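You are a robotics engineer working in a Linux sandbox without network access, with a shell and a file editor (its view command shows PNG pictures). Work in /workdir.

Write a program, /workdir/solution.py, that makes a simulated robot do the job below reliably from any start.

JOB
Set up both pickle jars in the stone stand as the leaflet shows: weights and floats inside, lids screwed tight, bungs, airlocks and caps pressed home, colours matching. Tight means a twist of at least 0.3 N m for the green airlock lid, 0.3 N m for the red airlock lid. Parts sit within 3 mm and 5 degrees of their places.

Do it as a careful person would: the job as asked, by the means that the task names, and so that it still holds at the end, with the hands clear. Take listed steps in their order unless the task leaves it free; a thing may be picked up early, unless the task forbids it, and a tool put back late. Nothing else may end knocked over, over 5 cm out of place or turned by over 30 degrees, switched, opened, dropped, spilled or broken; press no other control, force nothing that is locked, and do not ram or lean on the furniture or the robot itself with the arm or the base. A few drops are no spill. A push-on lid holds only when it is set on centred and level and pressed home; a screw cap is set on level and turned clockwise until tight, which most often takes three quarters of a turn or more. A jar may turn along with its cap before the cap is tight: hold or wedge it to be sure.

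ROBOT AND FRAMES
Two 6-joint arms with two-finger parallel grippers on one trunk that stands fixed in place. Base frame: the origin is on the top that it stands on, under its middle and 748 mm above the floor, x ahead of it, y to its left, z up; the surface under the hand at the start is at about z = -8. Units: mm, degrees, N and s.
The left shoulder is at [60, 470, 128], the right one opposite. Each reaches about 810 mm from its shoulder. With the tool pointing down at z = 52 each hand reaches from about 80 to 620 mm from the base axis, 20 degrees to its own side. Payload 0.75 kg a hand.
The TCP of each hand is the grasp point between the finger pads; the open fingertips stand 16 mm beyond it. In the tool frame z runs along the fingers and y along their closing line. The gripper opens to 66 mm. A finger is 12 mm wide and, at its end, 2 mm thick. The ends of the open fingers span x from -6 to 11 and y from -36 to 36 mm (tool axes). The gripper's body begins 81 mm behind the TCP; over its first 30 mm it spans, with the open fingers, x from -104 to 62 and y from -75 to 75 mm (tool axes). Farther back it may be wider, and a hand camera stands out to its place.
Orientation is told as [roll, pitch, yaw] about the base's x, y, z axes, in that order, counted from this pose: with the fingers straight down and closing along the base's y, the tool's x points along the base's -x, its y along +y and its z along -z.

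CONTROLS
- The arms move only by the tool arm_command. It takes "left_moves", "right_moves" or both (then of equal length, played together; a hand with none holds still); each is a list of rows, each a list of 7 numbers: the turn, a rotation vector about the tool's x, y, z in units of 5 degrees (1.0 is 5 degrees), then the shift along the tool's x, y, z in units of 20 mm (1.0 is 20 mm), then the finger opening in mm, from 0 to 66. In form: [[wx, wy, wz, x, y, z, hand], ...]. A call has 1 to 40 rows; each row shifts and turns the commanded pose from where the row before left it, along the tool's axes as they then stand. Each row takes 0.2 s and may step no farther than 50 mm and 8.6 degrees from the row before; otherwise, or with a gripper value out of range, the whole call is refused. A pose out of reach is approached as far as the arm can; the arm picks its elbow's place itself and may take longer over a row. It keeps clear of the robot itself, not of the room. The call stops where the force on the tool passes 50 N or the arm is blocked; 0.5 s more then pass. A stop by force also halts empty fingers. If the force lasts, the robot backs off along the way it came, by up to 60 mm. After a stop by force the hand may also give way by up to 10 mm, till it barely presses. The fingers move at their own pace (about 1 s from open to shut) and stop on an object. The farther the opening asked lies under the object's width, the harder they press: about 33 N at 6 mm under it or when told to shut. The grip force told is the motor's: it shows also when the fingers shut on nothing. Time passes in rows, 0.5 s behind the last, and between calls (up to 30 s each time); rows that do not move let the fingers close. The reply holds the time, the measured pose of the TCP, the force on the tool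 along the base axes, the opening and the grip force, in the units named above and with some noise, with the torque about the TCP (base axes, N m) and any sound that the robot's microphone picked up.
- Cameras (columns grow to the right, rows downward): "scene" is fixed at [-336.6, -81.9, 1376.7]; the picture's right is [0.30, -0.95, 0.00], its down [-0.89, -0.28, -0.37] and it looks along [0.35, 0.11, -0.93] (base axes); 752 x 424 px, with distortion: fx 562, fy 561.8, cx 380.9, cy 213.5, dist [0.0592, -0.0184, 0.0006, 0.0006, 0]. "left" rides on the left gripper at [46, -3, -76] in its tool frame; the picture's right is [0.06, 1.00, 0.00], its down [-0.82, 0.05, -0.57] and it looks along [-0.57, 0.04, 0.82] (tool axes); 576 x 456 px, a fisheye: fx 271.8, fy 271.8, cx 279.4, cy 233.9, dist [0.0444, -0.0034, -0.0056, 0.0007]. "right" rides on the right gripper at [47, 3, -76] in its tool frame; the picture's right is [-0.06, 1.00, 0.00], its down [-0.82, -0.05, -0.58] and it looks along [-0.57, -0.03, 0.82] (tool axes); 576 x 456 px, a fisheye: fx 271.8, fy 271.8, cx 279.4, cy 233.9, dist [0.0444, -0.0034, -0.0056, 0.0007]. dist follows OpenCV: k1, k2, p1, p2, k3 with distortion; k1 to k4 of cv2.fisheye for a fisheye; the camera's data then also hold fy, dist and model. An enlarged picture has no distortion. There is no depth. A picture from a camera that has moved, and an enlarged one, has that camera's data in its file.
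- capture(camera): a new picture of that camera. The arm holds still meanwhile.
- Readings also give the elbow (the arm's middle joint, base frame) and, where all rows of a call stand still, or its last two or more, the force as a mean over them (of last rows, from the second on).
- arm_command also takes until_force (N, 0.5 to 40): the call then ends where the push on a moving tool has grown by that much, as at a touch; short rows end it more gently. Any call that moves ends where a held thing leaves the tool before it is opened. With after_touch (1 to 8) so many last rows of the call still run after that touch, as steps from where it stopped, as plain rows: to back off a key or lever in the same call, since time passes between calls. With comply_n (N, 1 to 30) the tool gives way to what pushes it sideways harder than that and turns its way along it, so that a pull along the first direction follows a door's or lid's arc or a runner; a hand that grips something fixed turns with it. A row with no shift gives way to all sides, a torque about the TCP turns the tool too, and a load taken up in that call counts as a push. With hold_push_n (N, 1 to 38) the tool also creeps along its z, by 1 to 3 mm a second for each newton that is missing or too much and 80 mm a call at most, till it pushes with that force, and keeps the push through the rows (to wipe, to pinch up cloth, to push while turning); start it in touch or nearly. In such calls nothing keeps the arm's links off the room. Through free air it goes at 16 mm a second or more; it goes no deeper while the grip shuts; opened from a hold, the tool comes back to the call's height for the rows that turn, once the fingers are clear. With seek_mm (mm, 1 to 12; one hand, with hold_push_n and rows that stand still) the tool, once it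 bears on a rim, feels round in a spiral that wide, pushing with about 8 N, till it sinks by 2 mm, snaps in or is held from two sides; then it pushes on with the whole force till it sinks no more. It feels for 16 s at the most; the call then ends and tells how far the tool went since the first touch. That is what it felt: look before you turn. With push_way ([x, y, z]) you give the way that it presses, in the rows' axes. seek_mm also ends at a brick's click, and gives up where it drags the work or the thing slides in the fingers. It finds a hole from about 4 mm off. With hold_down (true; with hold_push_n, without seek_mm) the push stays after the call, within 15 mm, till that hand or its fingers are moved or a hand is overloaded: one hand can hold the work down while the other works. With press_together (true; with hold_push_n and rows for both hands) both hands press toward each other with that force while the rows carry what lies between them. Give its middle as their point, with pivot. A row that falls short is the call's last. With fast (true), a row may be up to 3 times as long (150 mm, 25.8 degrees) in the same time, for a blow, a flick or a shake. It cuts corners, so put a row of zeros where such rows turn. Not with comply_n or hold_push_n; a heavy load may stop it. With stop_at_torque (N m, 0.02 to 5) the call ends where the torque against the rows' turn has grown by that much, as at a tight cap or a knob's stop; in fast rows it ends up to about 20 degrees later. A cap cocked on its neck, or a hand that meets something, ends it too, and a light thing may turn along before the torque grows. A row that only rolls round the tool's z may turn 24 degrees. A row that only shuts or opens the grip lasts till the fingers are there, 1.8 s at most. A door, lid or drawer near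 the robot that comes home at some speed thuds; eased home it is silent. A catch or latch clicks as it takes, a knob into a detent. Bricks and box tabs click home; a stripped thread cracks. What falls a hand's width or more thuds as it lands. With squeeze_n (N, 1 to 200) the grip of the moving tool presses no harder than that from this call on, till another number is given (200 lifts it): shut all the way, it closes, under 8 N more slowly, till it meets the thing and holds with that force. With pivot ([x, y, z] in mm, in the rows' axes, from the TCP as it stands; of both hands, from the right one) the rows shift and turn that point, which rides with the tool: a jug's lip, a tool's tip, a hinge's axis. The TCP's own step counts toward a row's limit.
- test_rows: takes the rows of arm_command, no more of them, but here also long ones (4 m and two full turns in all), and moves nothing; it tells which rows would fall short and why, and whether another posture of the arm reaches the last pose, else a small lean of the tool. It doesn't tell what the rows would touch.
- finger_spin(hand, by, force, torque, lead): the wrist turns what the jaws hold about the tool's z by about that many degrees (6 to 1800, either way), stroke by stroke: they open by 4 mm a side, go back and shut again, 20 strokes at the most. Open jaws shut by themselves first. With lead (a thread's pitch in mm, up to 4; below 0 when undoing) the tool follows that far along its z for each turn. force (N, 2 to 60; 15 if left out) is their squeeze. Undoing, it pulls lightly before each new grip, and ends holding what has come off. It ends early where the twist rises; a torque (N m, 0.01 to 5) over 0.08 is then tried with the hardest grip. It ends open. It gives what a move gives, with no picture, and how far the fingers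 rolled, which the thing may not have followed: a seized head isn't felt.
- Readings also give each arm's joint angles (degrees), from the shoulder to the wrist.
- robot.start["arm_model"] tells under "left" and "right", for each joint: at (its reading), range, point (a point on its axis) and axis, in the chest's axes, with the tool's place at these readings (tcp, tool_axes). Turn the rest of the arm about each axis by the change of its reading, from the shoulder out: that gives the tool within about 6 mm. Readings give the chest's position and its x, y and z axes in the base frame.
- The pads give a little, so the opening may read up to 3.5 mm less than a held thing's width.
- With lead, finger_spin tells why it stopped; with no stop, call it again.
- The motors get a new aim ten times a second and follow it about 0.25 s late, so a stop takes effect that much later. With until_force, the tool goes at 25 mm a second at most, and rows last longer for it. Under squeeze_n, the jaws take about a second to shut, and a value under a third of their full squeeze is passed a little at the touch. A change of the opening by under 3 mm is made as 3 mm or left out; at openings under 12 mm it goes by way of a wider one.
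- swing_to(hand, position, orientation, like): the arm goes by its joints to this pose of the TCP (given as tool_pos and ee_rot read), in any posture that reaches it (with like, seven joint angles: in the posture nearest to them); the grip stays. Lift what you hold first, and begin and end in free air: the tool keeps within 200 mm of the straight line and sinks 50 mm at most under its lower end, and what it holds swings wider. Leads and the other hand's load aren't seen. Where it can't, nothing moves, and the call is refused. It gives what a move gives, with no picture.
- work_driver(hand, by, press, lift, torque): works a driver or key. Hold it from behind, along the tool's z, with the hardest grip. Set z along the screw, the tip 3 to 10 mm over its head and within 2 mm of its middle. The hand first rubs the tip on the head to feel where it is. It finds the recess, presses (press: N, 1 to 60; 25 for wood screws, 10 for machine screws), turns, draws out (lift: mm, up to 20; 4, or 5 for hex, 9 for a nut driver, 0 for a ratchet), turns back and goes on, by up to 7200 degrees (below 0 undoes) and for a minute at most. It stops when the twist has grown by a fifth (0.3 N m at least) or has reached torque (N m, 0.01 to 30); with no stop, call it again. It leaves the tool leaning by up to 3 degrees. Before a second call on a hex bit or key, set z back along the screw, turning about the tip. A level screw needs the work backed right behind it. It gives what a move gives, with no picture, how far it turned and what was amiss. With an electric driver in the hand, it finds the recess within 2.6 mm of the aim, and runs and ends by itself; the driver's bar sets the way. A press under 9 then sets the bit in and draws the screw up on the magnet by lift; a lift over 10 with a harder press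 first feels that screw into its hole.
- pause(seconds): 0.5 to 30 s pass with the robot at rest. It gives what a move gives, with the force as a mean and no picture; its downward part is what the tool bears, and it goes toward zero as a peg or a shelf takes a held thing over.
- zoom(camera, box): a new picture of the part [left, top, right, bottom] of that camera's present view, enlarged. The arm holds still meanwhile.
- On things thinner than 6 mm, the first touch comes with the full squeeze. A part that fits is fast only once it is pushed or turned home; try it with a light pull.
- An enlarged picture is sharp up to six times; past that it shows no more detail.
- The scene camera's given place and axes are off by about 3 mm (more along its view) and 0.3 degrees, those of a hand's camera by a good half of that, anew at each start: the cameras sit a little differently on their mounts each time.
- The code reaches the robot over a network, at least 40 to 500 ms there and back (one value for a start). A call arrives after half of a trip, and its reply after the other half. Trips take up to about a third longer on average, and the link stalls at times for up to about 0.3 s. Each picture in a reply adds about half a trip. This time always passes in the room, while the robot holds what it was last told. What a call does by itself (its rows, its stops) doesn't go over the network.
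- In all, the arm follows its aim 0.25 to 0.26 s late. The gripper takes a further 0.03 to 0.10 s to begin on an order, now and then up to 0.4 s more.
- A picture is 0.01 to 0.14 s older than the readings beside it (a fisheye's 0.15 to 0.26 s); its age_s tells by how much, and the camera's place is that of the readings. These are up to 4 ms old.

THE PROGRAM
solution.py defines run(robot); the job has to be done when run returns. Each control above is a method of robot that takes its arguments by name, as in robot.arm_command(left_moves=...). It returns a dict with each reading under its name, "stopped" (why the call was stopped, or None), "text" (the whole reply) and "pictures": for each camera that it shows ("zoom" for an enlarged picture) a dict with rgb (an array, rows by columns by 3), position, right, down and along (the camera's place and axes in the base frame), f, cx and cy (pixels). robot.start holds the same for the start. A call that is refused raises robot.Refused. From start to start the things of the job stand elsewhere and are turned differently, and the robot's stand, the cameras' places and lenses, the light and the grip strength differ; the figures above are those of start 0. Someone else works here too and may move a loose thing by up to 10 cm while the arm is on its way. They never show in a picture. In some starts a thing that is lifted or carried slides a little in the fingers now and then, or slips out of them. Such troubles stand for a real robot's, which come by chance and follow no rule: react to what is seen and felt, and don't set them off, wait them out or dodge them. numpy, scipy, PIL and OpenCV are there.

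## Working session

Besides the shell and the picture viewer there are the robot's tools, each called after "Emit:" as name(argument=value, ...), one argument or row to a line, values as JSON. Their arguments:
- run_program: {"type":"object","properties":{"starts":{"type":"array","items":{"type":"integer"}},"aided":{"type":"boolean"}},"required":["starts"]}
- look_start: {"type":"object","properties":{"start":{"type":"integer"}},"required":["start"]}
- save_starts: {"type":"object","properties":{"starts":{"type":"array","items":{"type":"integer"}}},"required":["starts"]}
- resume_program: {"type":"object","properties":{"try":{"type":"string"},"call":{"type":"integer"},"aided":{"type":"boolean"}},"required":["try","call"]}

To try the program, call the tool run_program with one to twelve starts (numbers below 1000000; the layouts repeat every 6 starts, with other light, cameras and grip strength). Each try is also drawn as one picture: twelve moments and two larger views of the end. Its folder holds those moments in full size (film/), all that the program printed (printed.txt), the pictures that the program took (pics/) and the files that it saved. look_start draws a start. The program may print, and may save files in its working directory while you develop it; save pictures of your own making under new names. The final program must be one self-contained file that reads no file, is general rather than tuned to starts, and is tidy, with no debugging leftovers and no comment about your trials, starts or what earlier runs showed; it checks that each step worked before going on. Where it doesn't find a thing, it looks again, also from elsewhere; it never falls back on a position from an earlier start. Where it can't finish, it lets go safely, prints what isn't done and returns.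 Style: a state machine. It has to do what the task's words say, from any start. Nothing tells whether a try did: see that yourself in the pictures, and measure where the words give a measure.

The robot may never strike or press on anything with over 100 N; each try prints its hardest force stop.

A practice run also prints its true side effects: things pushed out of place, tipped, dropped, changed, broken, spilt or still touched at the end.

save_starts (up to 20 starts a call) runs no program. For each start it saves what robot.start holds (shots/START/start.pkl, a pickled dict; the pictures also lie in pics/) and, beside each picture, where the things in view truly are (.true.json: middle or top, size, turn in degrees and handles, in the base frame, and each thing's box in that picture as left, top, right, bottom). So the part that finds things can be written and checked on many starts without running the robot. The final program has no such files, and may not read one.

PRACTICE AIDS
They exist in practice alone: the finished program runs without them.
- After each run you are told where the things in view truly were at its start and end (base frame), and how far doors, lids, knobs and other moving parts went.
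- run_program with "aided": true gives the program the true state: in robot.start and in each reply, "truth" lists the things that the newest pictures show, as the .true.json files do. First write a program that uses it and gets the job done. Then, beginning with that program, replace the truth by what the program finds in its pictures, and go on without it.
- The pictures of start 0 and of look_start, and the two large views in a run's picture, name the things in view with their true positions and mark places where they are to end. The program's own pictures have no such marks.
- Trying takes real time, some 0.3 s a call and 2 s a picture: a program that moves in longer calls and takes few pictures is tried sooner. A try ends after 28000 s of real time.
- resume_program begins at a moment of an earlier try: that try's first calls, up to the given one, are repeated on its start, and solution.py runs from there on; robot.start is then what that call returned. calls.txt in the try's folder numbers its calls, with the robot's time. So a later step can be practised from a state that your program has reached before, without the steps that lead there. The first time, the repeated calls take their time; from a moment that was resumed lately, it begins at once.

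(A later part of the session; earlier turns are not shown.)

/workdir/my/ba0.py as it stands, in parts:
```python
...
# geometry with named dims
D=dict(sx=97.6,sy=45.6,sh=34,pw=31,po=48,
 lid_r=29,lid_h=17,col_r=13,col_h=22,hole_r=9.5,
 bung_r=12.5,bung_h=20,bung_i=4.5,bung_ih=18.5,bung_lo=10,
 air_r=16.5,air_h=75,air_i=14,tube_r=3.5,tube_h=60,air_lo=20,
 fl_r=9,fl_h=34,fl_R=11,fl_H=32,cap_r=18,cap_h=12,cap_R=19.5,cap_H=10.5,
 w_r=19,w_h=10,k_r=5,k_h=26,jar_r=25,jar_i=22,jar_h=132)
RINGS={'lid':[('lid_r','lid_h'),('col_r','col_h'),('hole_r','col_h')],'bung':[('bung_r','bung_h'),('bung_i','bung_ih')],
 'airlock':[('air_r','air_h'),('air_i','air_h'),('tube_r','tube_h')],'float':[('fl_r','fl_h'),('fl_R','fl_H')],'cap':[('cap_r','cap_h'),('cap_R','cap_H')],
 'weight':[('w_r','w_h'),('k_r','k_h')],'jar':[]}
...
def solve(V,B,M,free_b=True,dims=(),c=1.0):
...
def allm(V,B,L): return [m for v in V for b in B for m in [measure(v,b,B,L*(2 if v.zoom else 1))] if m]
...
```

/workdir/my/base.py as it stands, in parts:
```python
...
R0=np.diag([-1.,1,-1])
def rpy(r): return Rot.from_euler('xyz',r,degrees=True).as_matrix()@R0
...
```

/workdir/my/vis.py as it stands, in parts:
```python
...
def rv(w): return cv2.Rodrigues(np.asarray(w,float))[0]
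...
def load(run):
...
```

View /workdir/my/m.png

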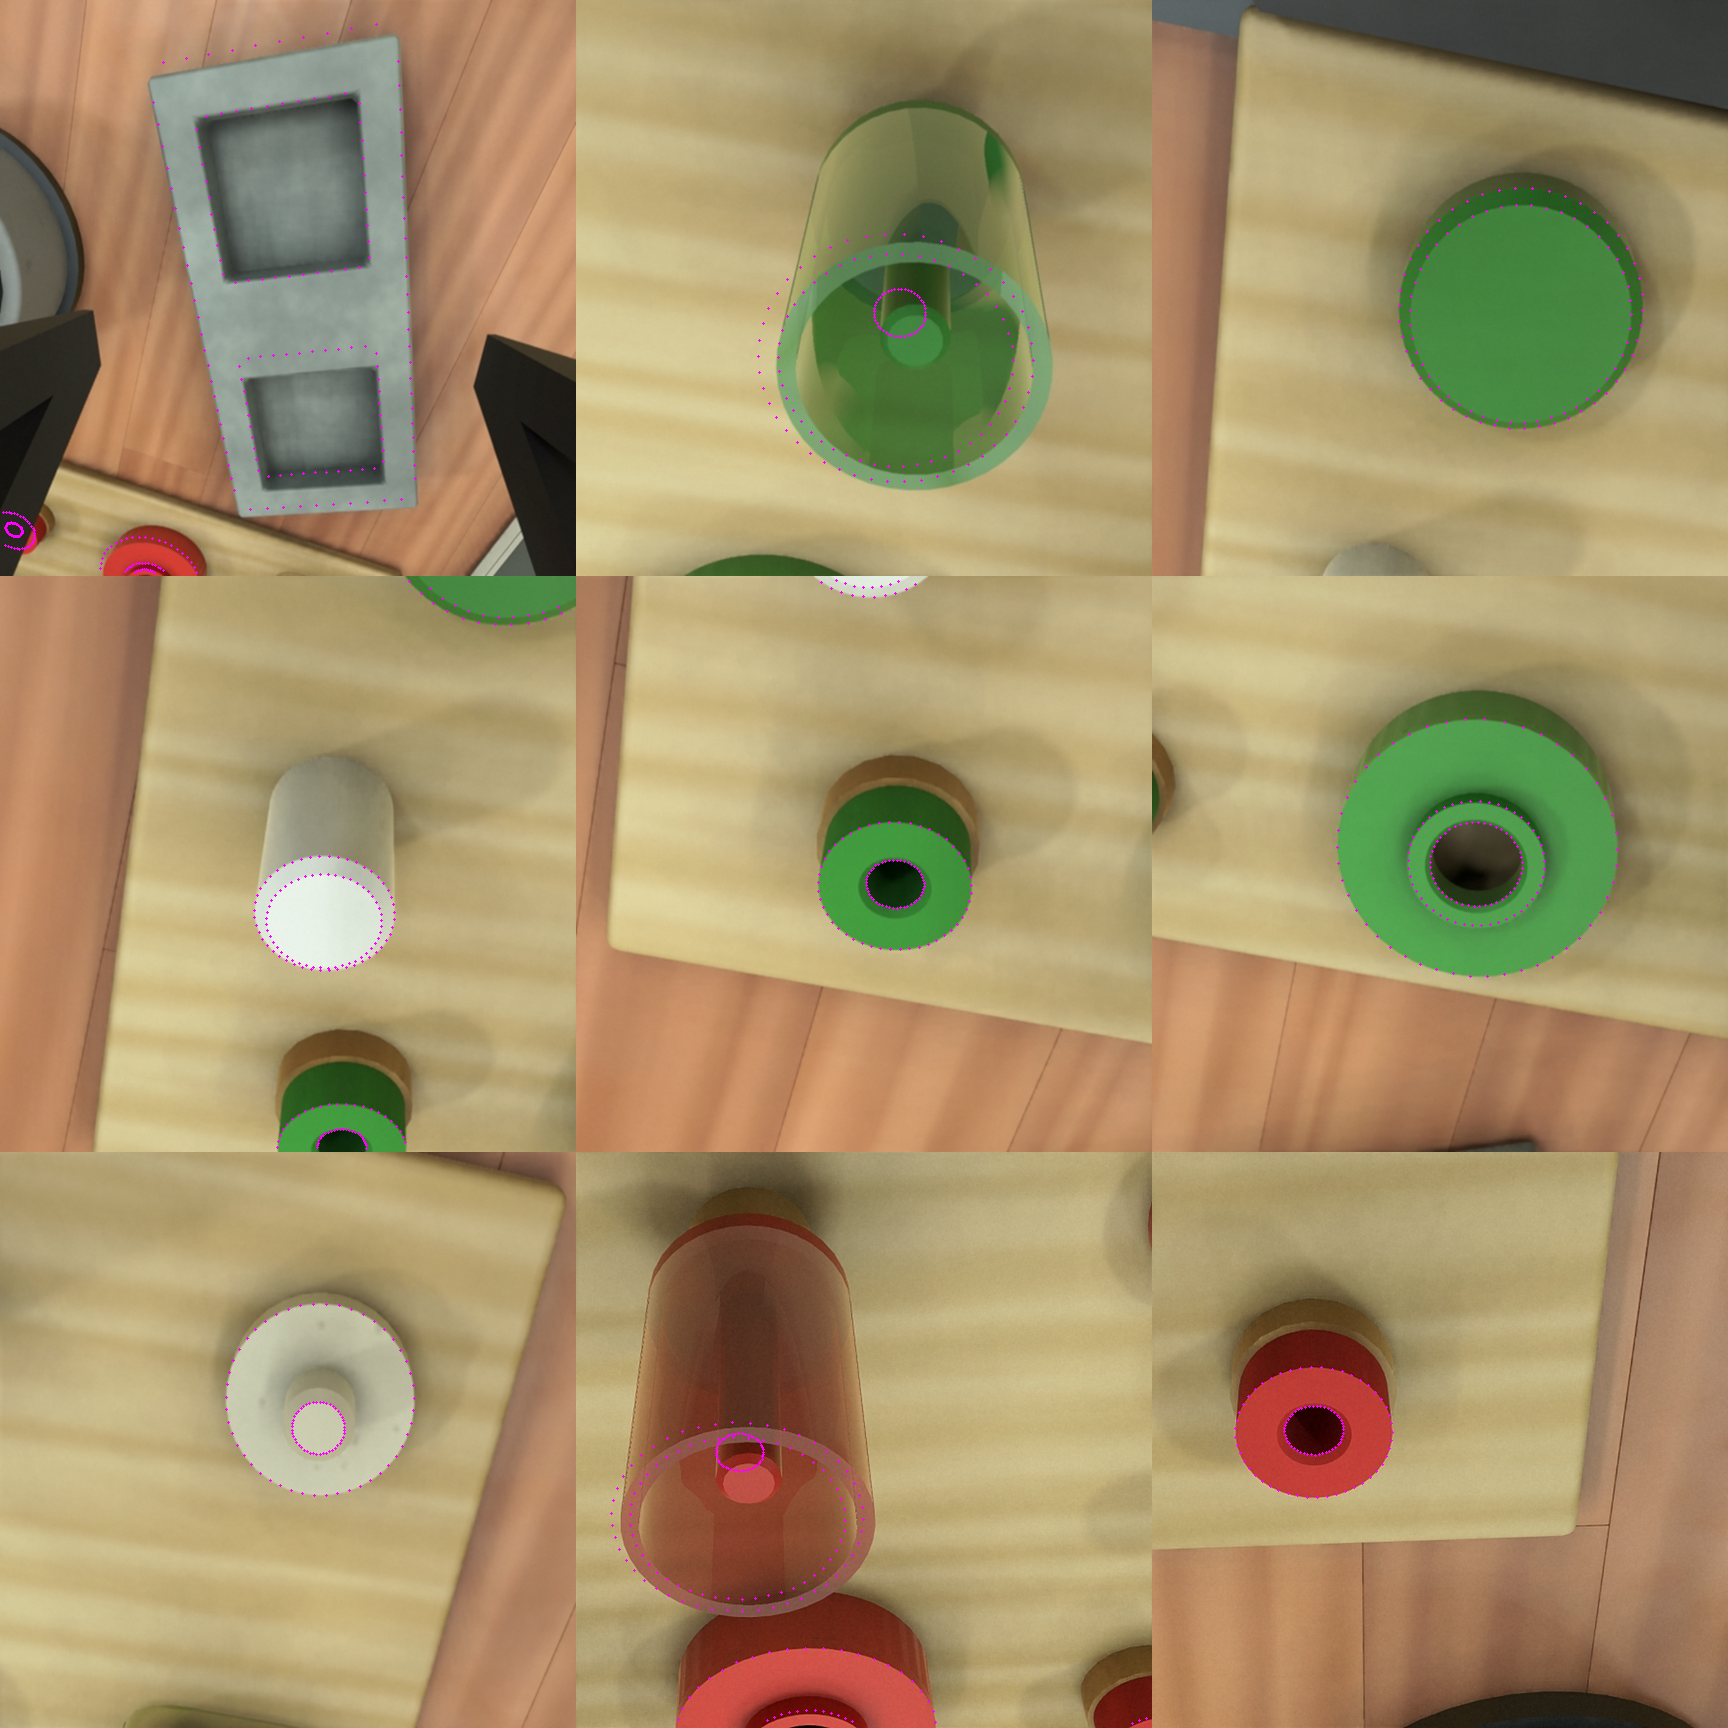

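```bash
cd /workdir; cat > my/t.py <<'E'
import sys; sys.path.insert(0,'my')
from ba0 import *
import ba0
V,B,D1=pickle.load(open('my/ba1.pkl','rb')); D.update(D1)
from scipy.optimize import least_squares
# rectify stand via manual corners in zoom 032
v=[v for v in V if '032' in v.file][0]
c=np.array([[150,78],[398,36],[417,505],[240,517]],np.float32)
H=cv2.getPerspectiveTransform(c,np.array([[-98,46],[-98,-46],[98,-46],[98,46]],np.float32))
q=np.array([[196,118],[359,94],[371,265],[226,284],[243,379],[377,366],[385,482],[262,490]],np.float32)
print(cv2.perspectiveTransform(q[None],H).round(1))
E
python3 my/t.py
```

```text
[[[-83.   31.4]
  [-82.4 -31. ]
  [-21.3 -31.1]
  [-20.7  31.3]
  [ 22.6  31.3]
  [ 22.7 -30.7]
  [ 83.2 -30.8]
  [ 82.6  31.7]]]
```

```bash
cd /workdir; sed -i 's/pw=31,po=48/pw=30.7,po=52/; s/lid_h=17,col_r=13/lid_h=18,col_r=14/; s/cap_r=18,cap_h=12,cap_R=19.5,cap_H=10.5/cap_r=17.5,cap_h=12,cap_R=19.5,cap_H=10/; s/w_h=10/w_h=11/; s/tube_h=60/tube_h=66/' my/ba0.py
python3 my/ba0.py runs/005_start2 > /dev/null
cat > my/ba1.py <<'E'
import sys; sys.path.insert(0,'my')
from ba0 import *
V,B=pickle.load(open('my/ba.pkl','rb'))
V=[v for v in V if v.file[-13:-10] not in('101','146')]
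A=[b for b in B if b.kind=='airlock']; RINGS['airlock']=[]
for L in (3,2):
    M=allm(V,B,L)
    for _ in range(3): e=solve(V,B,M,True,c=L/2.5)
    print(e)
dims=['sx','sy','pw','po','lid_h','col_r','hole_r','bung_r','bung_i','bung_ih','fl_r','fl_H','cap_r','cap_H','w_h','k_r']
for L in (4,3,2,1.5):
    M=allm(V,B,L)
    for _ in range(3): e=solve(V,B,M,True,dims,c=L/2)
print(e,{k:round(float(D[k]),2) for k in dims})
for b in B: print(b.name,(b.p).round(2),round(b.yaw,2))
pickle.dump((V,B,D),open('my/ba1.pkl','wb'))
E
python3 my/ba1.py
cat > my/kin.py <<'E'
import sys; sys.path.insert(0,'my')
from ba0 import *
from scipy.optimize import least_squares
np.set_printoptions(suppress=True,linewidth=200,precision=2)
V,B,D1=pickle.load(open('my/ba1.pkl','rb'))
S=pickle.load(open('runs/005_start2/log.pkl','rb'))[0][2]
def chain(h,q):
    m=S['arm_model'][h]; R=np.eye(3); t=np.zeros(3); ax=[];pt=[]
    for j in (0,1,3,4,5,6):
        a=np.array(m['axis'][j]);a/=np.linalg.norm(a);p=np.array(m['point'][j])+S['chest position']
        ax.append(R@a);pt.append(R@p+t)
        Rj=rv(a*np.radians(q[j]-m['at'][j])); t=t+R@(p-Rj@p); R=R@Rj
    return np.array(ax),np.array(pt),R@(np.array(m['tcp'])+S['chest position'])+t
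for h in ('left','right'):
    F=[v for v in V if v.hand==h and not v.zoom]
    print(h)
    for v in F:
        q=v.read[h+'_joint angles']; ax,pt,tcp=chain(h,q)
        J=np.vstack([np.cross(ax,v.t0-pt).T,ax.T]); e=np.r_[v.t-v.t0,Rot.from_matrix(v.R@v.R0.T).as_rotvec()]
        dq=np.degrees(np.linalg.solve(J,e)); Ji=np.linalg.inv(J)
        print(v.file[-13:-10],np.delete(q,2),'dq',dq,'sd',np.degrees(np.sqrt(np.diag(Ji@v.C@Ji.T))).max().round(2),np.sign(np.round((np.delete(q,2)-np.delete(v.prev[h+'_joint angles'],2))/2)).astype(int))
E
python3 my/kin.py
```

```text
0.20151027738698524
0.18834171533013827
0.18628118900761792 {'sx': 98.32, 'sy': 45.66, 'pw': 31.09, 'po': 52.63, 'lid_h': 18.0, 'col_r': 14.0, 'hole_r': 9.44, 'bung_r': 12.56, 'bung_i': 4.75, 'bung_ih': 18.88, 'fl_r': 9.0, 'fl_H': 32.02, 'cap_r': 17.53, 'cap_H': 10.06, 'w_h': 11.4, 'k_r': 5.01}
jar stand [164.62  12.62  -7.01] -68.73
green tomato jar [236. 210.   3.] -91.0
pickle weight [242.97 320.73   3.  ] -90.93
airlock float [ 46.75 271.31   3.01] -91.0
red pepper jar [ 211. -168.    3.] -94.0
pickle weight [ 207.86 -278.73    3.  ] -93.94
airlock float [  16.94 -211.83    3.  ] -94.01
green airlock lid [141.56 211.97   2.99] -91.12
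green bung [ 61.14 207.8    3.01] -90.93
green airlock [153. 326.   3.] -91.0
green airlock cap [ 62.86 333.99   3.  ] -90.96
red airlock lid [ 116.49 -161.18    2.99] -94.05
red bung [  36.78 -149.79    3.01] -94.03
red airlock [ 118. -276.    3.] -94.0
red airlock cap [  27.23 -275.87    3.  ] -94.06
left
/00 [ 37.9 -25.  106.2  -0.2  98.7 -51.8] dq [-1.48 -0.53 -0.19  2.94  0.26  4.93] sd 0.64 [ 1  1  0  0 -1 -1]
/00 [ 54.1 -37.4 114.5   2.5  99.6 -71.8] dq [-1.66 -0.37 -0.3   3.05  0.36  4.65] sd 1.16 [ 1 -1  1  1  0 -1]
/00 [ 90.7 -40.9 116.2  -0.8 104.4   0.3] dq [-0.62 -0.22 -0.66  2.86  0.38  5.65] sd 1.05 [ 1 -1  1 -1  1  1]
/01 [ 83.2 -22.2 105.1   8.3  98.4  27.4] dq [-0.03 -0.75  0.25  2.4  -0.48  6.17] sd 0.47 [-1  1 -1  1 -1  1]
/01 [ 70.3 -19.5 102.1  -0.6  97.8 -20. ] dq [-1.26 -0.51 -0.22  3.04  0.15  5.03] sd 0.61 [-1  1 -1 -1  0 -1]
/01 [ 55.9 -10.   93.3  -3.6  98.9 -31.2] dq [-1.26 -0.59 -0.05  3.01 -0.    5.11] sd 0.43 [-1  1 -1 -1  1 -1]
/01 [ 62.2   5.6  75.1  -0.6  99.3 -27.9] dq [-0.56 -0.62 -0.18  2.52  0.17  5.71] sd 0.44 [ 1  1 -1  1  0  1]
/02 [ 83.7  -1.8  85.9  -9.2  95.7 -47.1] dq [ 1.16 -0.49 -0.09  1.38  0.3   7.17] sd 0.33 [ 1 -1  1 -1 -1 -1]
/02 [ 75.6  16.2  60.6  -0.7 103.4 -14.9] dq [-0.09  0.59 -2.26  2.12  1.52  6.06] sd 0.96 [-1  1 -1  1  1  1]
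/02 [70.6 16.2 62.6 -5.9 95.2 -1.9] dq [-0.01  0.75 -2.73  1.85  1.98  5.82] sd 0.92 [-1  0  1 -1 -1  1]
/02 [ 68.3  18.8  70.1  -0.7  90.8 -21.7] dq [-0.3  -0.   -1.32  2.13  1.12  5.84] sd 0.28 [-1  1  1  1 -1 -1]
/03 [ 73.7  19.5  70.2   3.   97.1 -12.4] dq [-0.41  0.17 -1.32  2.37  1.    5.87] sd 0.25 [1 0 0 1 1 1]
/03 [ 78.3  -0.4  98.   -0.3  83.8 -11.8] dq [ 0.1  -0.52 -0.07  2.07 -0.06  6.37] sd 0.23 [ 1 -1  1 -1 -1  0]
/03 [ 61.    6.4  88.5   1.7  87.5 -67. ] dq [-0.42 -0.96  0.38  2.35 -0.21  5.94] sd 0.2 [-1  1 -1  1  1 -1]
/03 [ 53.2  -9.5 107.6  -0.3  83.  -37.1] dq [-1.06 -0.72  0.13  2.9  -0.07  5.23] sd 0.36 [-1 -1  1 -1 -1  1]
/04 [ 65.3 -15.1 113.    4.4  86.6 -13.3] dq [-0.92 -0.58 -0.01  2.84 -0.03  5.33] sd 0.29 [ 1 -1  1  1  1  1]
/04 [ 90.3 -21.  118.   -0.6  84.2   0.4] dq [-0.08 -0.36 -0.13  2.43 -0.09  6.19] sd 0.3 [ 1 -1  1 -1 -1  1]
/04 [ 94.3 -42.4 131.4  -3.3  91.1  44. ] dq [ 0.63 -0.54 -0.22  2.33  0.2   6.9 ] sd 0.61 [ 1 -1  1 -1  1  1]
/04 [ 57.4 -37.8 129.3  -0.6  88.5 -32.6] dq [-1.65 -0.47 -0.27  3.04  0.3   4.55] sd 0.63 [-1  1 -1  1 -1 -1]
/05 [ 44.7 -26.7 122.7  -8.2  82.5 -32.7] dq [-1.36 -0.53 -0.11  3.02  0.06  4.81] sd 0.66 [-1  1 -1 -1 -1  0]
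/05 [ 57.5 -33.3 139.2  -0.7  74.5 -32.3] dq [-1.79 -0.21 -0.41  3.19  0.46  4.16] sd 0.5 [ 1 -1  1  1 -1  0]
/05 [ 52.7 -38.2 141.7  -0.7  76.4 -37.1] dq [-1.65 -0.37 -0.35  3.04  0.43  4.39] sd 0.56 [-1 -1  1  0  1 -1]
/06 [ 88.8 -41.7 145.3  -0.7  76.   -0.9] dq [ 0.61 -0.76  0.07  2.34 -0.02  6.99] sd 0.33 [ 1 -1  1  0  0  1]
/06 [ 88.6 -45.4 147.3  -0.7  78.2  -1.1] dq [ 0.76 -0.86  0.02  2.39  0.15  7.1 ] sd 0.39 [ 0 -1  1  0  1  0]
/06 [ 94.  -26.7 137.4  -0.7  70.    4.4] dq [ 0.71 -0.41  0.15  1.98 -0.36  7.18] sd 0.19 [ 1  1 -1  0 -1  1]
/06 [ 96.1 -42.4 146.1  -0.8  76.4   6.4] dq [ 2.18 -0.16 -0.06  1.71 -0.22  8.68] sd 0.27 [ 1 -1  1  0  1  1]
/07 [ 90.1 -14.2 127.   -0.7  67.9   0.5] dq [ 0.5  -0.38  0.05  1.83 -0.18  6.96] sd 0.23 [-1  1 -1  0 -1 -1]
/07 [ 90.1 -27.2 137.9  -0.8  69.8   0.4] dq [ 0.65 -0.5   0.1   2.08 -0.25  7.05] sd 0.21 [ 0 -1  1  0  1  0]
/07 [ 73.3 -15.7 117.2  -0.8  78.6 -16.4] dq [-0.41 -0.75  0.26  2.6  -0.26  5.85] sd 0.19 [-1  1 -1  0  1 -1]
/08 [ 67.1 -27.8 126.6  -0.8  81.4 -22.8] dq [-0.53 -0.83  0.24  2.71 -0.16  5.74] sd 0.29 [-1 -1  1  0  1 -1]
/08 [ 39.8 -22.7 122.9  -0.5  80.  -50. ] dq [-1.27 -0.71  0.15  2.98  0.02  5.  ] sd 0.13 [-1  1 -1  0 -1 -1]
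/08 [ 33.8 -25.2 124.9  -0.4  80.4 -56.1] dq [-1.58 -0.7   0.22  3.09 -0.04  4.7 ] sd 0.13 [-1 -1  1  0  0 -1]
/09 [ 55.9  -8.3 106.9  -0.4  81.4 -33.9] dq [-1.14 -0.76  0.31  3.   -0.21  5.12] sd 0.15 [ 1  1 -1  0  0  1]
/09 [ 47.5 -17.4 116.2  -0.5  81.5 -42.3] dq [-1.21 -0.57  0.02  2.96  0.09  5.02] sd 0.16 [-1 -1  1  0  0 -1]
right
103 [ 54.  -35.8 113.7   2.3 100.9  -6.5] dq [-2.32 -1.76  1.08  4.76 -1.53 -2.86] sd 1.03 [ 1 -1  1  1  1  1]
105 [ 91.7 -39.8 115.9  -1.1 104.3   1.5] dq [-0.74 -1.89  0.62  4.71 -1.41 -1.31] sd 1.08 [ 1 -1  1 -1  1  1]
108 [ 88.4 -22.3 104.9   2.5  97.7  13.5] dq [-0.69 -1.83  0.99  4.45 -1.92 -1.39] sd 0.42 [-1  1 -1  1 -1  1]
110 [ 70.6 -19.2 102.4  -0.8  97.2 -19.6] dq [-0.95 -1.87  1.27  4.58 -1.82 -1.53] sd 0.5 [-1  1 -1 -1  0 -1]
112 [ 57.9 -10.1  93.8  -6.6  98.8 -67.7] dq [-1.51 -1.91  1.69  4.8  -1.86 -1.96] sd 0.38 [-1  1 -1 -1  1 -1]
115 [ 62.6   5.5  75.7  -1.1  99.3 -27.9] dq [-1.2  -2.31  2.21  4.55 -2.44 -1.62] sd 0.39 [ 1  1 -1  1  0  1]
117 [80.   0.7 83.1 -3.1 99.   3.8] dq [-0.61 -1.85  1.35  4.2  -2.08 -1.15] sd 0.32 [ 1 -1  1 -1  0  1]
119 [ 76.   16.7  60.1  -1.1 103.8 -14.3] dq [ 0.35 -2.04  1.54  3.24 -1.9  -0.36] sd 0.54 [-1  1 -1  1  1 -1]
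121 [ 67.6  19.5  55.9   0.9 103.2 -13.8] dq [-1.16 -0.64 -0.83  4.47 -0.24 -1.62] sd 1.11 [-1  1 -1  1  0  0]
124 [ 68.   19.3  70.7  -0.8  90.7 -21.7] dq [-0.65 -1.53  0.81  3.91 -1.44 -1.25] sd 0.38 [ 0  0  1 -1 -1 -1]
127 [ 72.1  16.   78.4   6.3  86.7 -28.1] dq [-0.68 -1.39  0.61  4.2  -1.38 -1.32] sd 0.25 [ 1 -1  1  1 -1 -1]
130 [ 78.6  -0.1  98.5  -0.8  83.5 -11.4] dq [-0.41 -1.45  0.93  4.17 -1.94 -1.13] sd 0.23 [ 1 -1  1 -1 -1  1]
132 [ 67.1   3.8  92.5  -9.2  83.4 -45.1] dq [-0.67 -1.82  1.51  4.17 -1.96 -1.16] sd 0.24 [-1  1 -1 -1  0 -1]
135 [ 53.9  -9.7 108.1  -1.1  82.4 -36.4] dq [-0.96 -1.64  1.28  4.39 -1.85 -1.73] sd 0.32 [-1 -1  1  1  0  1]
137 [ 71.7 -13.1 111.8  -3.2  89.4  17.1] dq [-1.49 -1.66  1.3   4.7  -2.18 -2.28] sd 0.36 [ 1 -1  1 -1  1  1]
140 [ 90.8 -21.  118.7  -1.2  83.9   1.2] dq [-0.43 -1.51  0.67  4.51 -1.8  -1.34] sd 0.34 [ 1 -1  1  1 -1 -1]
142 [ 96.7 -46.  133.5  -4.5  88.1  10.8] dq [ 0.24 -1.61  0.51  4.38 -1.42 -0.54] sd 0.7 [ 1 -1  1 -1  1  1]
144 [ 58.1 -37.9 129.4  -0.8  88.5 -31.8] dq [-1.22 -1.6   0.93  4.65 -1.45 -2.08] sd 0.79 [-1  1 -1  1  0 -1]
149 [ 73.7 -27.4 134.9  -0.8  72.  -16. ] dq [-0.59 -1.32  0.76  4.69 -1.76 -1.65] sd 0.41 [ 1  0  1 -1 -1  1]
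152 [ 66.7 -41.1 143.7  -0.8  77.6 -23.1] dq [-1.23 -1.66  0.8   4.77 -1.32 -2.44] sd 0.46 [-1 -1  1  0  1 -1]
156 [100.3 -27.6 138.2  -0.9  70.3  10.6] dq [-0.62 -1.36  0.84  4.59 -2.32 -2.06] sd 0.27 [ 1  1 -1  0 -1  1]
159 [105.1 -43.  146.4  -0.9  77.4  15.3] dq [ 1.03 -1.21  0.58  4.34 -2.04  0.02] sd 0.29 [ 1 -1  1  0  1  1]
162 [100.1 -14.2 127.4  -0.9  67.8  10.4] dq [ 0.04 -1.05  0.65  4.22 -2.34 -0.92] sd 0.18 [-1  1 -1  0 -1 -1]
165 [102.8 -26.9 137.6  -0.9  70.3  13. ] dq [ 0.43 -0.96  0.6   4.21 -2.34 -0.54] sd 0.17 [ 1 -1  1  0  1  1]
169 [ 94.8  -2.8 115.2  -1.   68.1   5.1] dq [-0.04 -1.01  0.51  4.03 -2.06 -0.95] sd 0.16 [-1  1 -1  0 -1 -1]
172 [ 95.6 -14.5 128.   -1.   67.7   5.9] dq [ 0.02 -1.11  0.65  4.3  -2.19 -0.95] sd 0.2 [ 0 -1  1  0  0  0]
175 [ 80.2  -7.5 109.4  -1.   78.4  -9.7] dq [-0.8  -1.54  1.14  4.59 -2.21 -1.72] sd 0.17 [-1  1 -1  0  1 -1]
178 [ 77.7 -19.2 120.9  -1.   79.2 -12.1] dq [-0.63 -1.53  1.04  4.51 -2.02 -1.6 ] sd 0.19 [-1 -1  1  0  0 -1]
182 [ 53.3 -21.  121.7  -0.9  79.7 -36.6] dq [-1.52 -1.4   1.18  4.77 -1.83 -2.47] sd 0.15 [-1 -1  0  0  0 -1]
185 [ 40.2 -30.9 128.8  -0.8  82.2 -49.8] dq [-2.52 -1.29  1.27  5.01 -1.85 -3.57] sd 0.27 [-1 -1  1  0  1 -1]
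188 [ 63.7  -3.9 102.2  -0.8  81.8 -26.2] dq [-0.83 -1.75  1.49  4.38 -2.22 -1.58] sd 0.13 [ 1  1 -1  0  0  1]
191 [ 57.9 -13.9 113.3  -0.8  81.6 -32.1] dq [-0.91 -1.62  1.22  4.39 -1.83 -1.66] sd 0.19 [-1 -1  1  0  0 -1]
```

```bash
cd /workdir; cat > my/kin2.py <<'E'
import sys; sys.path.insert(0,'my')
from ba0 import *
np.set_printoptions(suppress=True,linewidth=200,precision=2)
V,B,D1=pickle.load(open('my/ba1.pkl','rb'))
S=pickle.load(open('runs/005_start2/log.pkl','rb'))[0][2]
def chain(h,q):
    m=S['arm_model'][h]; R=np.eye(3); t=np.zeros(3); ax=[];pt=[];Rs=[]
    for j in (0,1,3,4,5,6):
        a=np.array(m['axis'][j]);a/=np.linalg.norm(a);p=np.array(m['point'][j])+S['chest position']
        ax.append(R@a);pt.append(R@p+t)
        Rj=rv(a*np.radians(q[j]-m['at'][j])); t=t+R@(p-Rj@p); R=R@Rj; Rs.append(R)
    return np.array(ax),np.array(pt),R@(np.array(m['tcp'])+S['chest position'])+t,Rs
def basis(v,h,groups):
    q=v.read[h+'_joint angles']; ax,pt,tcp,Rs=chain(h,q); c=v.t0; cols=[];sg=[];nm=[]
    def rot(a,p): return np.r_[np.cross(a,c-p),a]*np.pi/180
    def tr(a): return np.r_[a,0,0,0]
    q6=np.delete(q,2)
    for j in range(6): cols.append(rot(ax[j],pt[j]));sg.append(3);nm.append(f'off{j+1}')
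    if 'base' in groups:
        for i,a in enumerate(np.eye(3)): cols.append(tr(a));sg.append(3);nm.append('bt'+'xyz'[i])
        for i,a in enumerate(np.eye(3)[:2]): cols.append(rot(a,pt[0]));sg.append(1);nm.append('br'+'xyz'[i])
    if 'tool' in groups:
        for i in range(3): cols.append(tr(v.R0[:,i]));sg.append(1.5);nm.append(f'ct{i}')
        for i in range(3): cols.append(rot(v.R0[:,i],c));sg.append(.3);nm.append(f'cr{i}')
    if 'sag' in groups:
        for j in (1,2):
            tq=np.cross(pt[4]-pt[j],[0,0,-1])@ax[j]/300; cols.append(rot(ax[j],pt[j])*tq);sg.append(1);nm.append(f'sag{j+1}')
    if 'gain' in groups:
        for j in range(6): cols.append(rot(ax[j],pt[j])*(q6[j]-[70,-15,110,0,85,-15][j])/57);sg.append(1);nm.append(f'gain{j+1}')
    if 'link' in groups:
        for j in (0,1,2,3):
            for i in range(3): cols.append(tr(Rs[j][:,i]));sg.append(1);nm.append(f'lt{j}{i}')
            for i in range(3): cols.append(rot(Rs[j][:,i],pt[j]));sg.append(.3);nm.append(f'lr{j}{i}')
    if 'lash' in groups:
        d=np.tanh((q6-np.delete(v.prev[h+'_joint angles'],2))/1)
        for j in range(6): cols.append(rot(ax[j],pt[j])*d[j]);sg.append(.5);nm.append(f'lash{j+1}')
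    return np.array(cols).T,np.array(sg,float),nm
for h in ('left','right'):
  F=[v for v in V if v.hand==h and not v.zoom and v.file[-13:-10] not in ('023','026','121','/02')]
  for groups in ([],['base'],['tool'],['base','tool'],['base','tool','lash'],['base','tool','sag','lash'],['base','tool','gain','lash'],['base','tool','link','lash'],['base','tool','sag','gain','link','lash']):
    A=[];y=[];Ws=[]
    for v in F:
        J,sg,nm=basis(v,h,groups); e=np.r_[v.t-v.t0,Rot.from_matrix(v.R@v.R0.T).as_rotvec()]
        A.append(J);y.append(e);Ws.append(np.linalg.inv(v.C+np.diag(np.r_[[.3]*3,[.001]*3]**2)))
    H=np.diag(1/sg**2)+sum(a.T@W@a for a,W in zip(A,Ws)); x=np.linalg.solve(H,sum(a.T@W@e for a,W,e in zip(A,Ws,y)))
    r=np.array([e-a@x for a,e in zip(A,y)]); chi=np.mean([e@W@e for e,W in zip(r,Ws)]); 
    low=np.array([v.t[2]<290 for v in F])
    print(h,groups,'chi',chi.round(1),'rms',np.sqrt((r[low]**2).mean(0))*[1,1,1,57,57,57])
    if len(groups) in(3,6): print('    ',' '.join(f'{n}={a:.2f}' for n,a in zip(nm,x) if n[:2] not in('lt','lr')))
E
python3 my/kin2.py
```

```text
left [] chi 24.9 rms [2.21 1.24 0.82 0.16 0.46 0.07]
left ['base'] chi 9.7 rms [1.46 0.8  0.89 0.15 0.27 0.07]
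left ['tool'] chi 14.9 rms [1.8  1.   0.95 0.17 0.38 0.07]
left ['base', 'tool'] chi 7.5 rms [1.23 0.72 0.77 0.16 0.23 0.07]
left ['base', 'tool', 'lash'] chi 7.3 rms [1.22 0.72 0.77 0.16 0.23 0.07]
     off1=-0.82 off2=1.07 off3=-0.13 off4=2.53 off5=-0.60 off6=5.42 btx=-2.42 bty=2.98 btz=-1.05 brx=-1.34 bry=-0.66 ct0=0.28 ct1=2.81 ct2=-0.02 cr0=0.40 cr1=-0.19 cr2=-0.20 lash1=0.01 lash2=-0.03 lash3=-0.01 lash4=-0.00 lash5=-0.00 lash6=-0.01
left ['base', 'tool', 'sag', 'lash'] chi 7.0 rms [1.19 0.77 0.7  0.17 0.23 0.07]
left ['base', 'tool', 'gain', 'lash'] chi 6.3 rms [1.24 0.63 0.71 0.16 0.24 0.07]
left ['base', 'tool', 'link', 'lash'] chi 5.6 rms [1.14 0.6  0.65 0.15 0.23 0.06]
left ['base', 'tool', 'sag', 'gain', 'link', 'lash'] chi 5.3 rms [1.16 0.58 0.63 0.14 0.23 0.06]
     off1=-0.79 off2=1.16 off3=0.03 off4=2.46 off5=-0.42 off6=5.31 btx=-2.36 bty=2.94 btz=0.14 brx=-1.09 bry=-0.51 ct0=0.01 ct1=1.58 ct2=-0.19 cr0=0.09 cr1=-0.12 cr2=-0.15 sag2=-0.55 sag3=0.05 gain1=0.11 gain2=0.50 gain3=-0.03 gain4=0.22 gain5=0.14 gain6=0.01 lash1=-0.00 lash2=-0.02 lash3=-0.02 lash4=-0.02 lash5=0.00 lash6=0.01
right [] chi 67.7 rms [1.91 1.74 1.23 0.22 0.32 0.18]
right ['base'] chi 14.9 rms [1.34 0.65 1.14 0.15 0.24 0.14]
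right ['tool'] chi 23.4 rms [1.6  0.99 1.17 0.14 0.31 0.14]
right ['base', 'tool'] chi 10.9 rms [1.02 0.55 0.92 0.13 0.22 0.13]
right ['base', 'tool', 'lash'] chi 10.7 rms [1.01 0.55 0.92 0.13 0.22 0.13]
     off1=-1.09 off2=-0.25 off3=-0.16 off4=3.72 off5=-1.55 off6=-1.81 btx=-5.82 bty=-5.04 btz=-3.22 brx=1.07 bry=0.17 ct0=-0.05 ct1=2.63 ct2=2.92 cr0=0.46 cr1=0.31 cr2=0.20 lash1=-0.02 lash2=-0.01 lash3=-0.01 lash4=-0.01 lash5=0.01 lash6=-0.03
right ['base', 'tool', 'sag', 'lash'] chi 10.2 rms [1.01 0.6  0.86 0.16 0.22 0.13]
right ['base', 'tool', 'gain', 'lash'] chi 9.4 rms [1.08 0.47 0.9  0.14 0.22 0.12]
right ['base', 'tool', 'link', 'lash'] chi 6.5 rms [0.88 0.47 0.78 0.11 0.15 0.08]
right ['base', 'tool', 'sag', 'gain', 'link', 'lash'] chi 6.1 rms [0.88 0.48 0.74 0.12 0.15 0.08]
     off1=-0.22 off2=0.29 off3=-0.30 off4=3.53 off5=-1.06 off6=-1.56 btx=-5.10 bty=-4.78 btz=-3.01 brx=0.74 bry=0.45 ct0=0.48 ct1=0.77 ct2=2.51 cr0=0.00 cr1=0.20 cr2=0.09 sag2=-1.01 sag3=0.15 gain1=0.11 gain2=0.84 gain3=-0.09 gain4=-0.31 gain5=-0.05 gain6=0.03 lash1=-0.02 lash2=0.01 lash3=-0.01 lash4=-0.00 lash5=0.01 lash6=-0.01
```

```bash
cd /workdir; cat > my/fr.py <<'E'
import sys; sys.path.insert(0,'my')
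from vis import *
from base import rpy
np.set_printoptions(suppress=True,linewidth=200,precision=2)
log=pickle.load(open(sys.argv[1]+'/log.pkl','rb')); S=log[0][2]
def chain(h,q):
    m=S['arm_model'][h]; R=np.eye(3); t=np.zeros(3); ax=[];pt=[]
    for k,j in enumerate((0,1,3,4,5,6)):
        a=np.array(m['axis'][j]);a/=np.linalg.norm(a);p=np.array(m['point'][j])+S['chest position']
        ax.append(R@a);pt.append(R@p+t)
        Rj=rv(a*np.radians(q[k]-m['at'][j])); t=t+R@(p-Rj@p); R=R@Rj
    return np.array(ax),np.array(pt),R@(np.array(m['tcp'])+S['chest position'])+t,R@np.array(m['tool_axes']).T
def ik(h,p,R,q):
    q=np.array(q,float)
    for _ in range(6):
        ax,pt,t,Rt=chain(h,q); J=np.vstack([np.cross(ax,t-pt).T,ax.T])
        q+=np.degrees(np.linalg.solve(J,np.r_[p-t,Rot.from_matrix(R@Rt.T).as_rotvec()]))
    return q
cmd={h:[np.array(S[h+'_tool_pos']),rpy(S[h+'_ee_rot'])] for h in('left','right')}
qp={h:np.delete(S[h+'_joint angles'],2) for h in cmd}; qcp=dict(qp)
for n,kw,r in log[1:]:
    if n!='arm_command': continue
    for h in cmd:
        if h+'_moves' not in kw: continue
        for row in kw[h+'_moves']:
            cmd[h][0]=cmd[h][0]+cmd[h][1]@np.array(row[3:6])*20; cmd[h][1]=cmd[h][1]@rv(np.radians(np.array(row[:3])*5))
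        q=np.delete(r[h+'_joint angles'],2); qm=ik(h,np.array(r[h+'_tool_pos']),rpy(r[h+'_ee_rot']),q); qc=ik(h,*cmd[h],q)
        print(h[0],'dcmd',np.clip(qc-qcp[h],-9,9).round(1),'lag',qm-qc,'ik-q',abs(qm-q).max().round(2)); qp[h]=qm; qcp[h]=qc
E
python3 my/fr.py runs/004_start2; python3 my/fr.py runs/005_start2 | awk 'NR%2==0'
```

```text
l dcmd [ 9.  -6.7  9.  -0.1 -4.   9. ] lag [-0.01  0.99 -0.4   0.04  0.13  0.1 ] ik-q 0.12
l dcmd [ 0.  0. -0. -0.  0.  0.] lag [ 0.45  0.95 -0.35 -0.04  0.17  0.44] ik-q 0.11
l dcmd [0. 0. 0. 0. 0. 0.] lag [ 0.45  0.95 -0.35 -0.04  0.17  0.44] ik-q 0.11
l dcmd [ 9.  -4.5  9.  -0.  -9.  -9. ] lag [ 0.29 -0.22 -0.14 -0.48 -0.11  0.89] ik-q 0.13
l dcmd [-0.5  0.1 -0.1 -0.  -0.  -0.5] lag [ 0.7  -0.26 -0.05 -0.51 -0.06  0.81] ik-q 0.11
l dcmd [-0.5  0.1 -0.1 -0.  -0.  -0.5] lag [ 0.69 -0.27  0.01 -0.54 -0.03  0.8 ] ik-q 0.1
l dcmd [-0.5  0.1 -0.1 -0.  -0.  -0.5] lag [ 0.68 -0.4   0.15 -0.53 -0.04  0.69] ik-q 0.2
l dcmd [-0.5  0.1 -0.1 -0.  -0.  -0.5] lag [ 0.72 -0.34  0.21 -0.5   0.05  0.73] ik-q 0.17
l dcmd [ 0.5 -0.1  0.1  0.   0.   0.5] lag [ 0.3  -0.2   0.11 -0.5   0.01  0.31] ik-q 0.18
l dcmd [ 0.5 -0.1  0.1  0.   0.   0.5] lag [ 0.29 -0.05 -0.02 -0.5  -0.    0.2 ] ik-q 0.14
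l dcmd [ 0.5 -0.1  0.1  0.   0.   0.5] lag [ 0.13  0.08 -0.11 -0.51 -0.03  0.14] ik-q 0.1
l dcmd [ 0.5 -0.1  0.1  0.   0.   0.5] lag [ 0.13  0.14 -0.1  -0.51 -0.1   0.14] ik-q 0.13
l dcmd [-0.2 -0.6  0.4 -0.   0.1 -0.2] lag [ 0.38  0.74 -0.24 -0.54 -0.15  0.49] ik-q 0.09
l dcmd [-0.3 -0.6  0.4 -0.   0.2 -0.3] lag [ 0.47  0.92 -0.26 -0.57 -0.21  0.58] ik-q 0.09
l dcmd [ 0.3  0.6 -0.4  0.  -0.2  0.3] lag [ 0.26  0.29  0.19 -0.57 -0.04  0.27] ik-q 0.14
l dcmd [ 0.2  0.6 -0.4  0.  -0.1  0.2] lag [ 0.36 -0.23  0.57 -0.57  0.1   0.37] ik-q 0.06
l dcmd [ 0.   0.   0.6  0.  -0.6  0. ] lag [ 0.41 -0.21  0.06 -0.54  0.18  0.42] ik-q 0.11
l dcmd [ 0.   0.   0.6  0.  -0.6  0. ] lag [ 0.35 -0.2  -0.34 -0.51  0.17  0.37] ik-q 0.17
l dcmd [ 0.   0.   0.6  0.  -0.6  0. ] lag [ 0.46 -0.21 -0.28 -0.57  0.31  0.48] ik-q 0.06
l dcmd [-0.  -0.  -0.6 -0.   0.6 -0. ] lag [ 0.45 -0.21  0.31 -0.57 -0.29  0.47] ik-q 0.07
l dcmd [-0.  -0.  -0.6 -0.   0.6 -0. ] lag [ 0.5  -0.15  0.54 -0.5  -0.12  0.51] ik-q 0.09
l dcmd [-0.  -0.  -0.6 -0.   0.6 -0. ] lag [ 0.43 -0.18  0.73 -0.5  -0.29  0.44] ik-q 0.12
l dcmd [ 4.4  9.  -9.   0.  -1.7  4.4] lag [ 0.22 -0.27  0.75 -0.53  0.    0.24] ik-q 0.16
r dcmd [ 9.  -9.   7.7  0.2  9.   9. ] lag [ 0.18  0.91 -0.6  -0.44 -0.05  0.3 ] ik-q 0.06
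l dcmd [ 9.  -9.   9.   2.9  1.5 -9. ] lag [ 0.29  0.47 -0.37 -0.37 -0.23  0.53] ik-q 0.11
l dcmd [-7.5  9.  -9.   9.  -6.1  9. ] lag [ 0.92 -0.59  0.83 -0.93 -0.1   0.49] ik-q 0.05
l dcmd [-9.   9.  -9.  -3.4  1.6 -9. ] lag [ 0.52 -0.61  0.77 -0.16 -0.2   0.51] ik-q 0.07
l dcmd [ 9.  -8.9  9.  -8.5 -4.1 -9. ] lag [ 0.46  1.43 -0.3  -0.61  0.31  0.68] ik-q 0.11
l dcmd [-4.9 -2.   3.4 -5.6 -9.   9. ] lag [ 0.22  1.6  -0.42 -0.31  0.37 -0.13] ik-q 0.08
l dcmd [ 5.6  1.  -1.1  3.8  7.   9. ] lag [ 0.09 -0.34  0.5  -0.76 -0.26  0.18] ik-q 0.12
l dcmd [-9.   8.7 -9.   2.4  4.5 -9. ] lag [ 0.12 -0.3   0.41 -0.61 -0.19  0.1 ] ik-q 0.17
l dcmd [ 9.  -5.7  5.7  5.3  4.   9. ] lag [-0.05  1.32 -0.93 -0.86  0.1  -0.04] ik-q 0.09
l dcmd [ 3.7 -9.   9.  -2.6  7.5  9. ] lag [ 0.58  0.56 -0.39 -0.71  0.07  0.61] ik-q 0.14
l dcmd [-9.   9.  -6.8 -8.1 -6.   0.5] lag [-0.21 -0.7   0.72 -0.12  0.11 -0.45] ik-q 0.12
l dcmd [-4.9 -4.6  2.6 -0.   2.  -4.9] lag [ 0.45  0.23 -0.35 -0.62 -0.08  0.69] ik-q 0.12
l dcmd [-0.2 -4.4  1.9 -0.   2.5 -0.2] lag [-0.01  0.46 -0.07 -0.71 -0.41  0.34] ik-q 0.21
l dcmd [ 1.9 -9.   9.   0.   7.   1.9] lag [ 0.3   0.73 -0.09 -0.71 -0.46  0.57] ik-q 0.33
l dcmd [-0.1 -9.   9.  -0.   2.7 -0.1] lag [ 0.37  1.    0.02 -0.74 -0.62  0.73] ik-q 0.14
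l dcmd [-5.8 -9.   9.  -0.   2.5 -5.8] lag [ 0.27  0.7  -0.62 -0.81  0.02  0.49] ik-q 0.11
l dcmd [-6.1 -3.6  2.7 -0.   0.8 -6.1] lag [ 0.54  0.6  -0.42 -0.37 -0.17  0.7 ] ik-q 0.12
l dcmd [-8.7 -9.   9.  -0.   0.3 -8.7] lag [ 0.25  1.03 -0.23 -0.42 -0.5   0.41] ik-q 0.19
r dcmd [ 9.   4.4 -1.3 -0.1 -3.1 -9. ] lag [ 0.41 -0.67  0.59 -0.57  0.02  0.83] ik-q 0.18
r dcmd [ 9.  -4.   2.  -3.3  3.4  6.7] lag [ 1.8   0.85 -0.17 -1.12 -0.25  1.62] ik-q 0.07
r dcmd [-9.   3.3 -2.9 -3.6 -0.1 -9. ] lag [ 1.16 -0.21  0.86 -0.81 -0.19  0.96] ik-q 0.11
r dcmd [ 5.1  9.  -9.   5.9  0.7  9. ] lag [ 0.45 -0.18  0.81 -1.05 -0.15  0.08] ik-q 0.09
r dcmd [-4.3  9.  -9.   2.2  4.7 -9. ] lag [ 0.68  0.1   0.41 -1.12  0.14  0.41] ik-q 0.17
r dcmd [ 0.9 -0.7  9.  -2.2 -9.  -8.2] lag [ 0.06  0.46 -0.12 -0.8   0.31  0.35] ik-q 0.1
r dcmd [ 6.5 -9.   9.  -7.6 -3.6  9. ] lag [ 0.26  1.87 -0.24 -0.8   0.25  0.25] ik-q 0.11
r dcmd [-9.  -9.   9.   8.5 -0.6  9. ] lag [ 0.77  1.08 -0.16 -1.1  -0.11  0.52] ik-q 0.1
r dcmd [ 9.  -7.8  6.5  2.3 -5.7 -9. ] lag [ 0.76  1.12  0.09 -1.18  0.21  1.19] ik-q 0.14
r dcmd [-9.   9.  -4.9  3.4  0.3 -9. ] lag [ 0.79 -0.91  0.73 -0.75  0.06  0.91] ik-q 0.15
r dcmd [ 9.  -0.7  9.  -6.  -9.   5.7] lag [ 0.38 -0.44 -0.01 -0.85  0.    0.75] ik-q 0.07
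r dcmd [ 9.   9.  -6.6  0.  -8.2  9. ] lag [ 0.68 -0.38  1.02 -0.91  0.22  1.09] ik-q 0.12
r dcmd [-5.3  9.  -9.  -0.  -9.  -5.3] lag [ 0.66 -0.22  1.07 -0.93  0.02  1.01] ik-q 0.09
r dcmd [-8.7  9.  -9.  -0.  -2.1 -8.7] lag [ 0.63  0.32  0.41 -0.93 -0.26  0.98] ik-q 0.14
r dcmd [-9.   8.8 -9.  -0.   9.  -9. ] lag [ 0.66 -0.24  0.92 -0.97 -0.44  0.76] ik-q 0.06
r dcmd [-9.  -0.8  0.7 -0.   0.1 -9. ] lag [ 0.91  0.18  0.13 -0.87  0.17  0.97] ik-q 0.15
r dcmd [ 9.   9.  -9.   0.  -0.2  9. ] lag [ 0.27 -0.28  0.69 -0.81 -0.36  0.39] ik-q 0.07
r dcmd [-9.  -9.  -6.2  0.   9.   9. ] lag [ 0.91  0.57  0.7  -0.32 -0.4   0.25] ik-q 0.06
```

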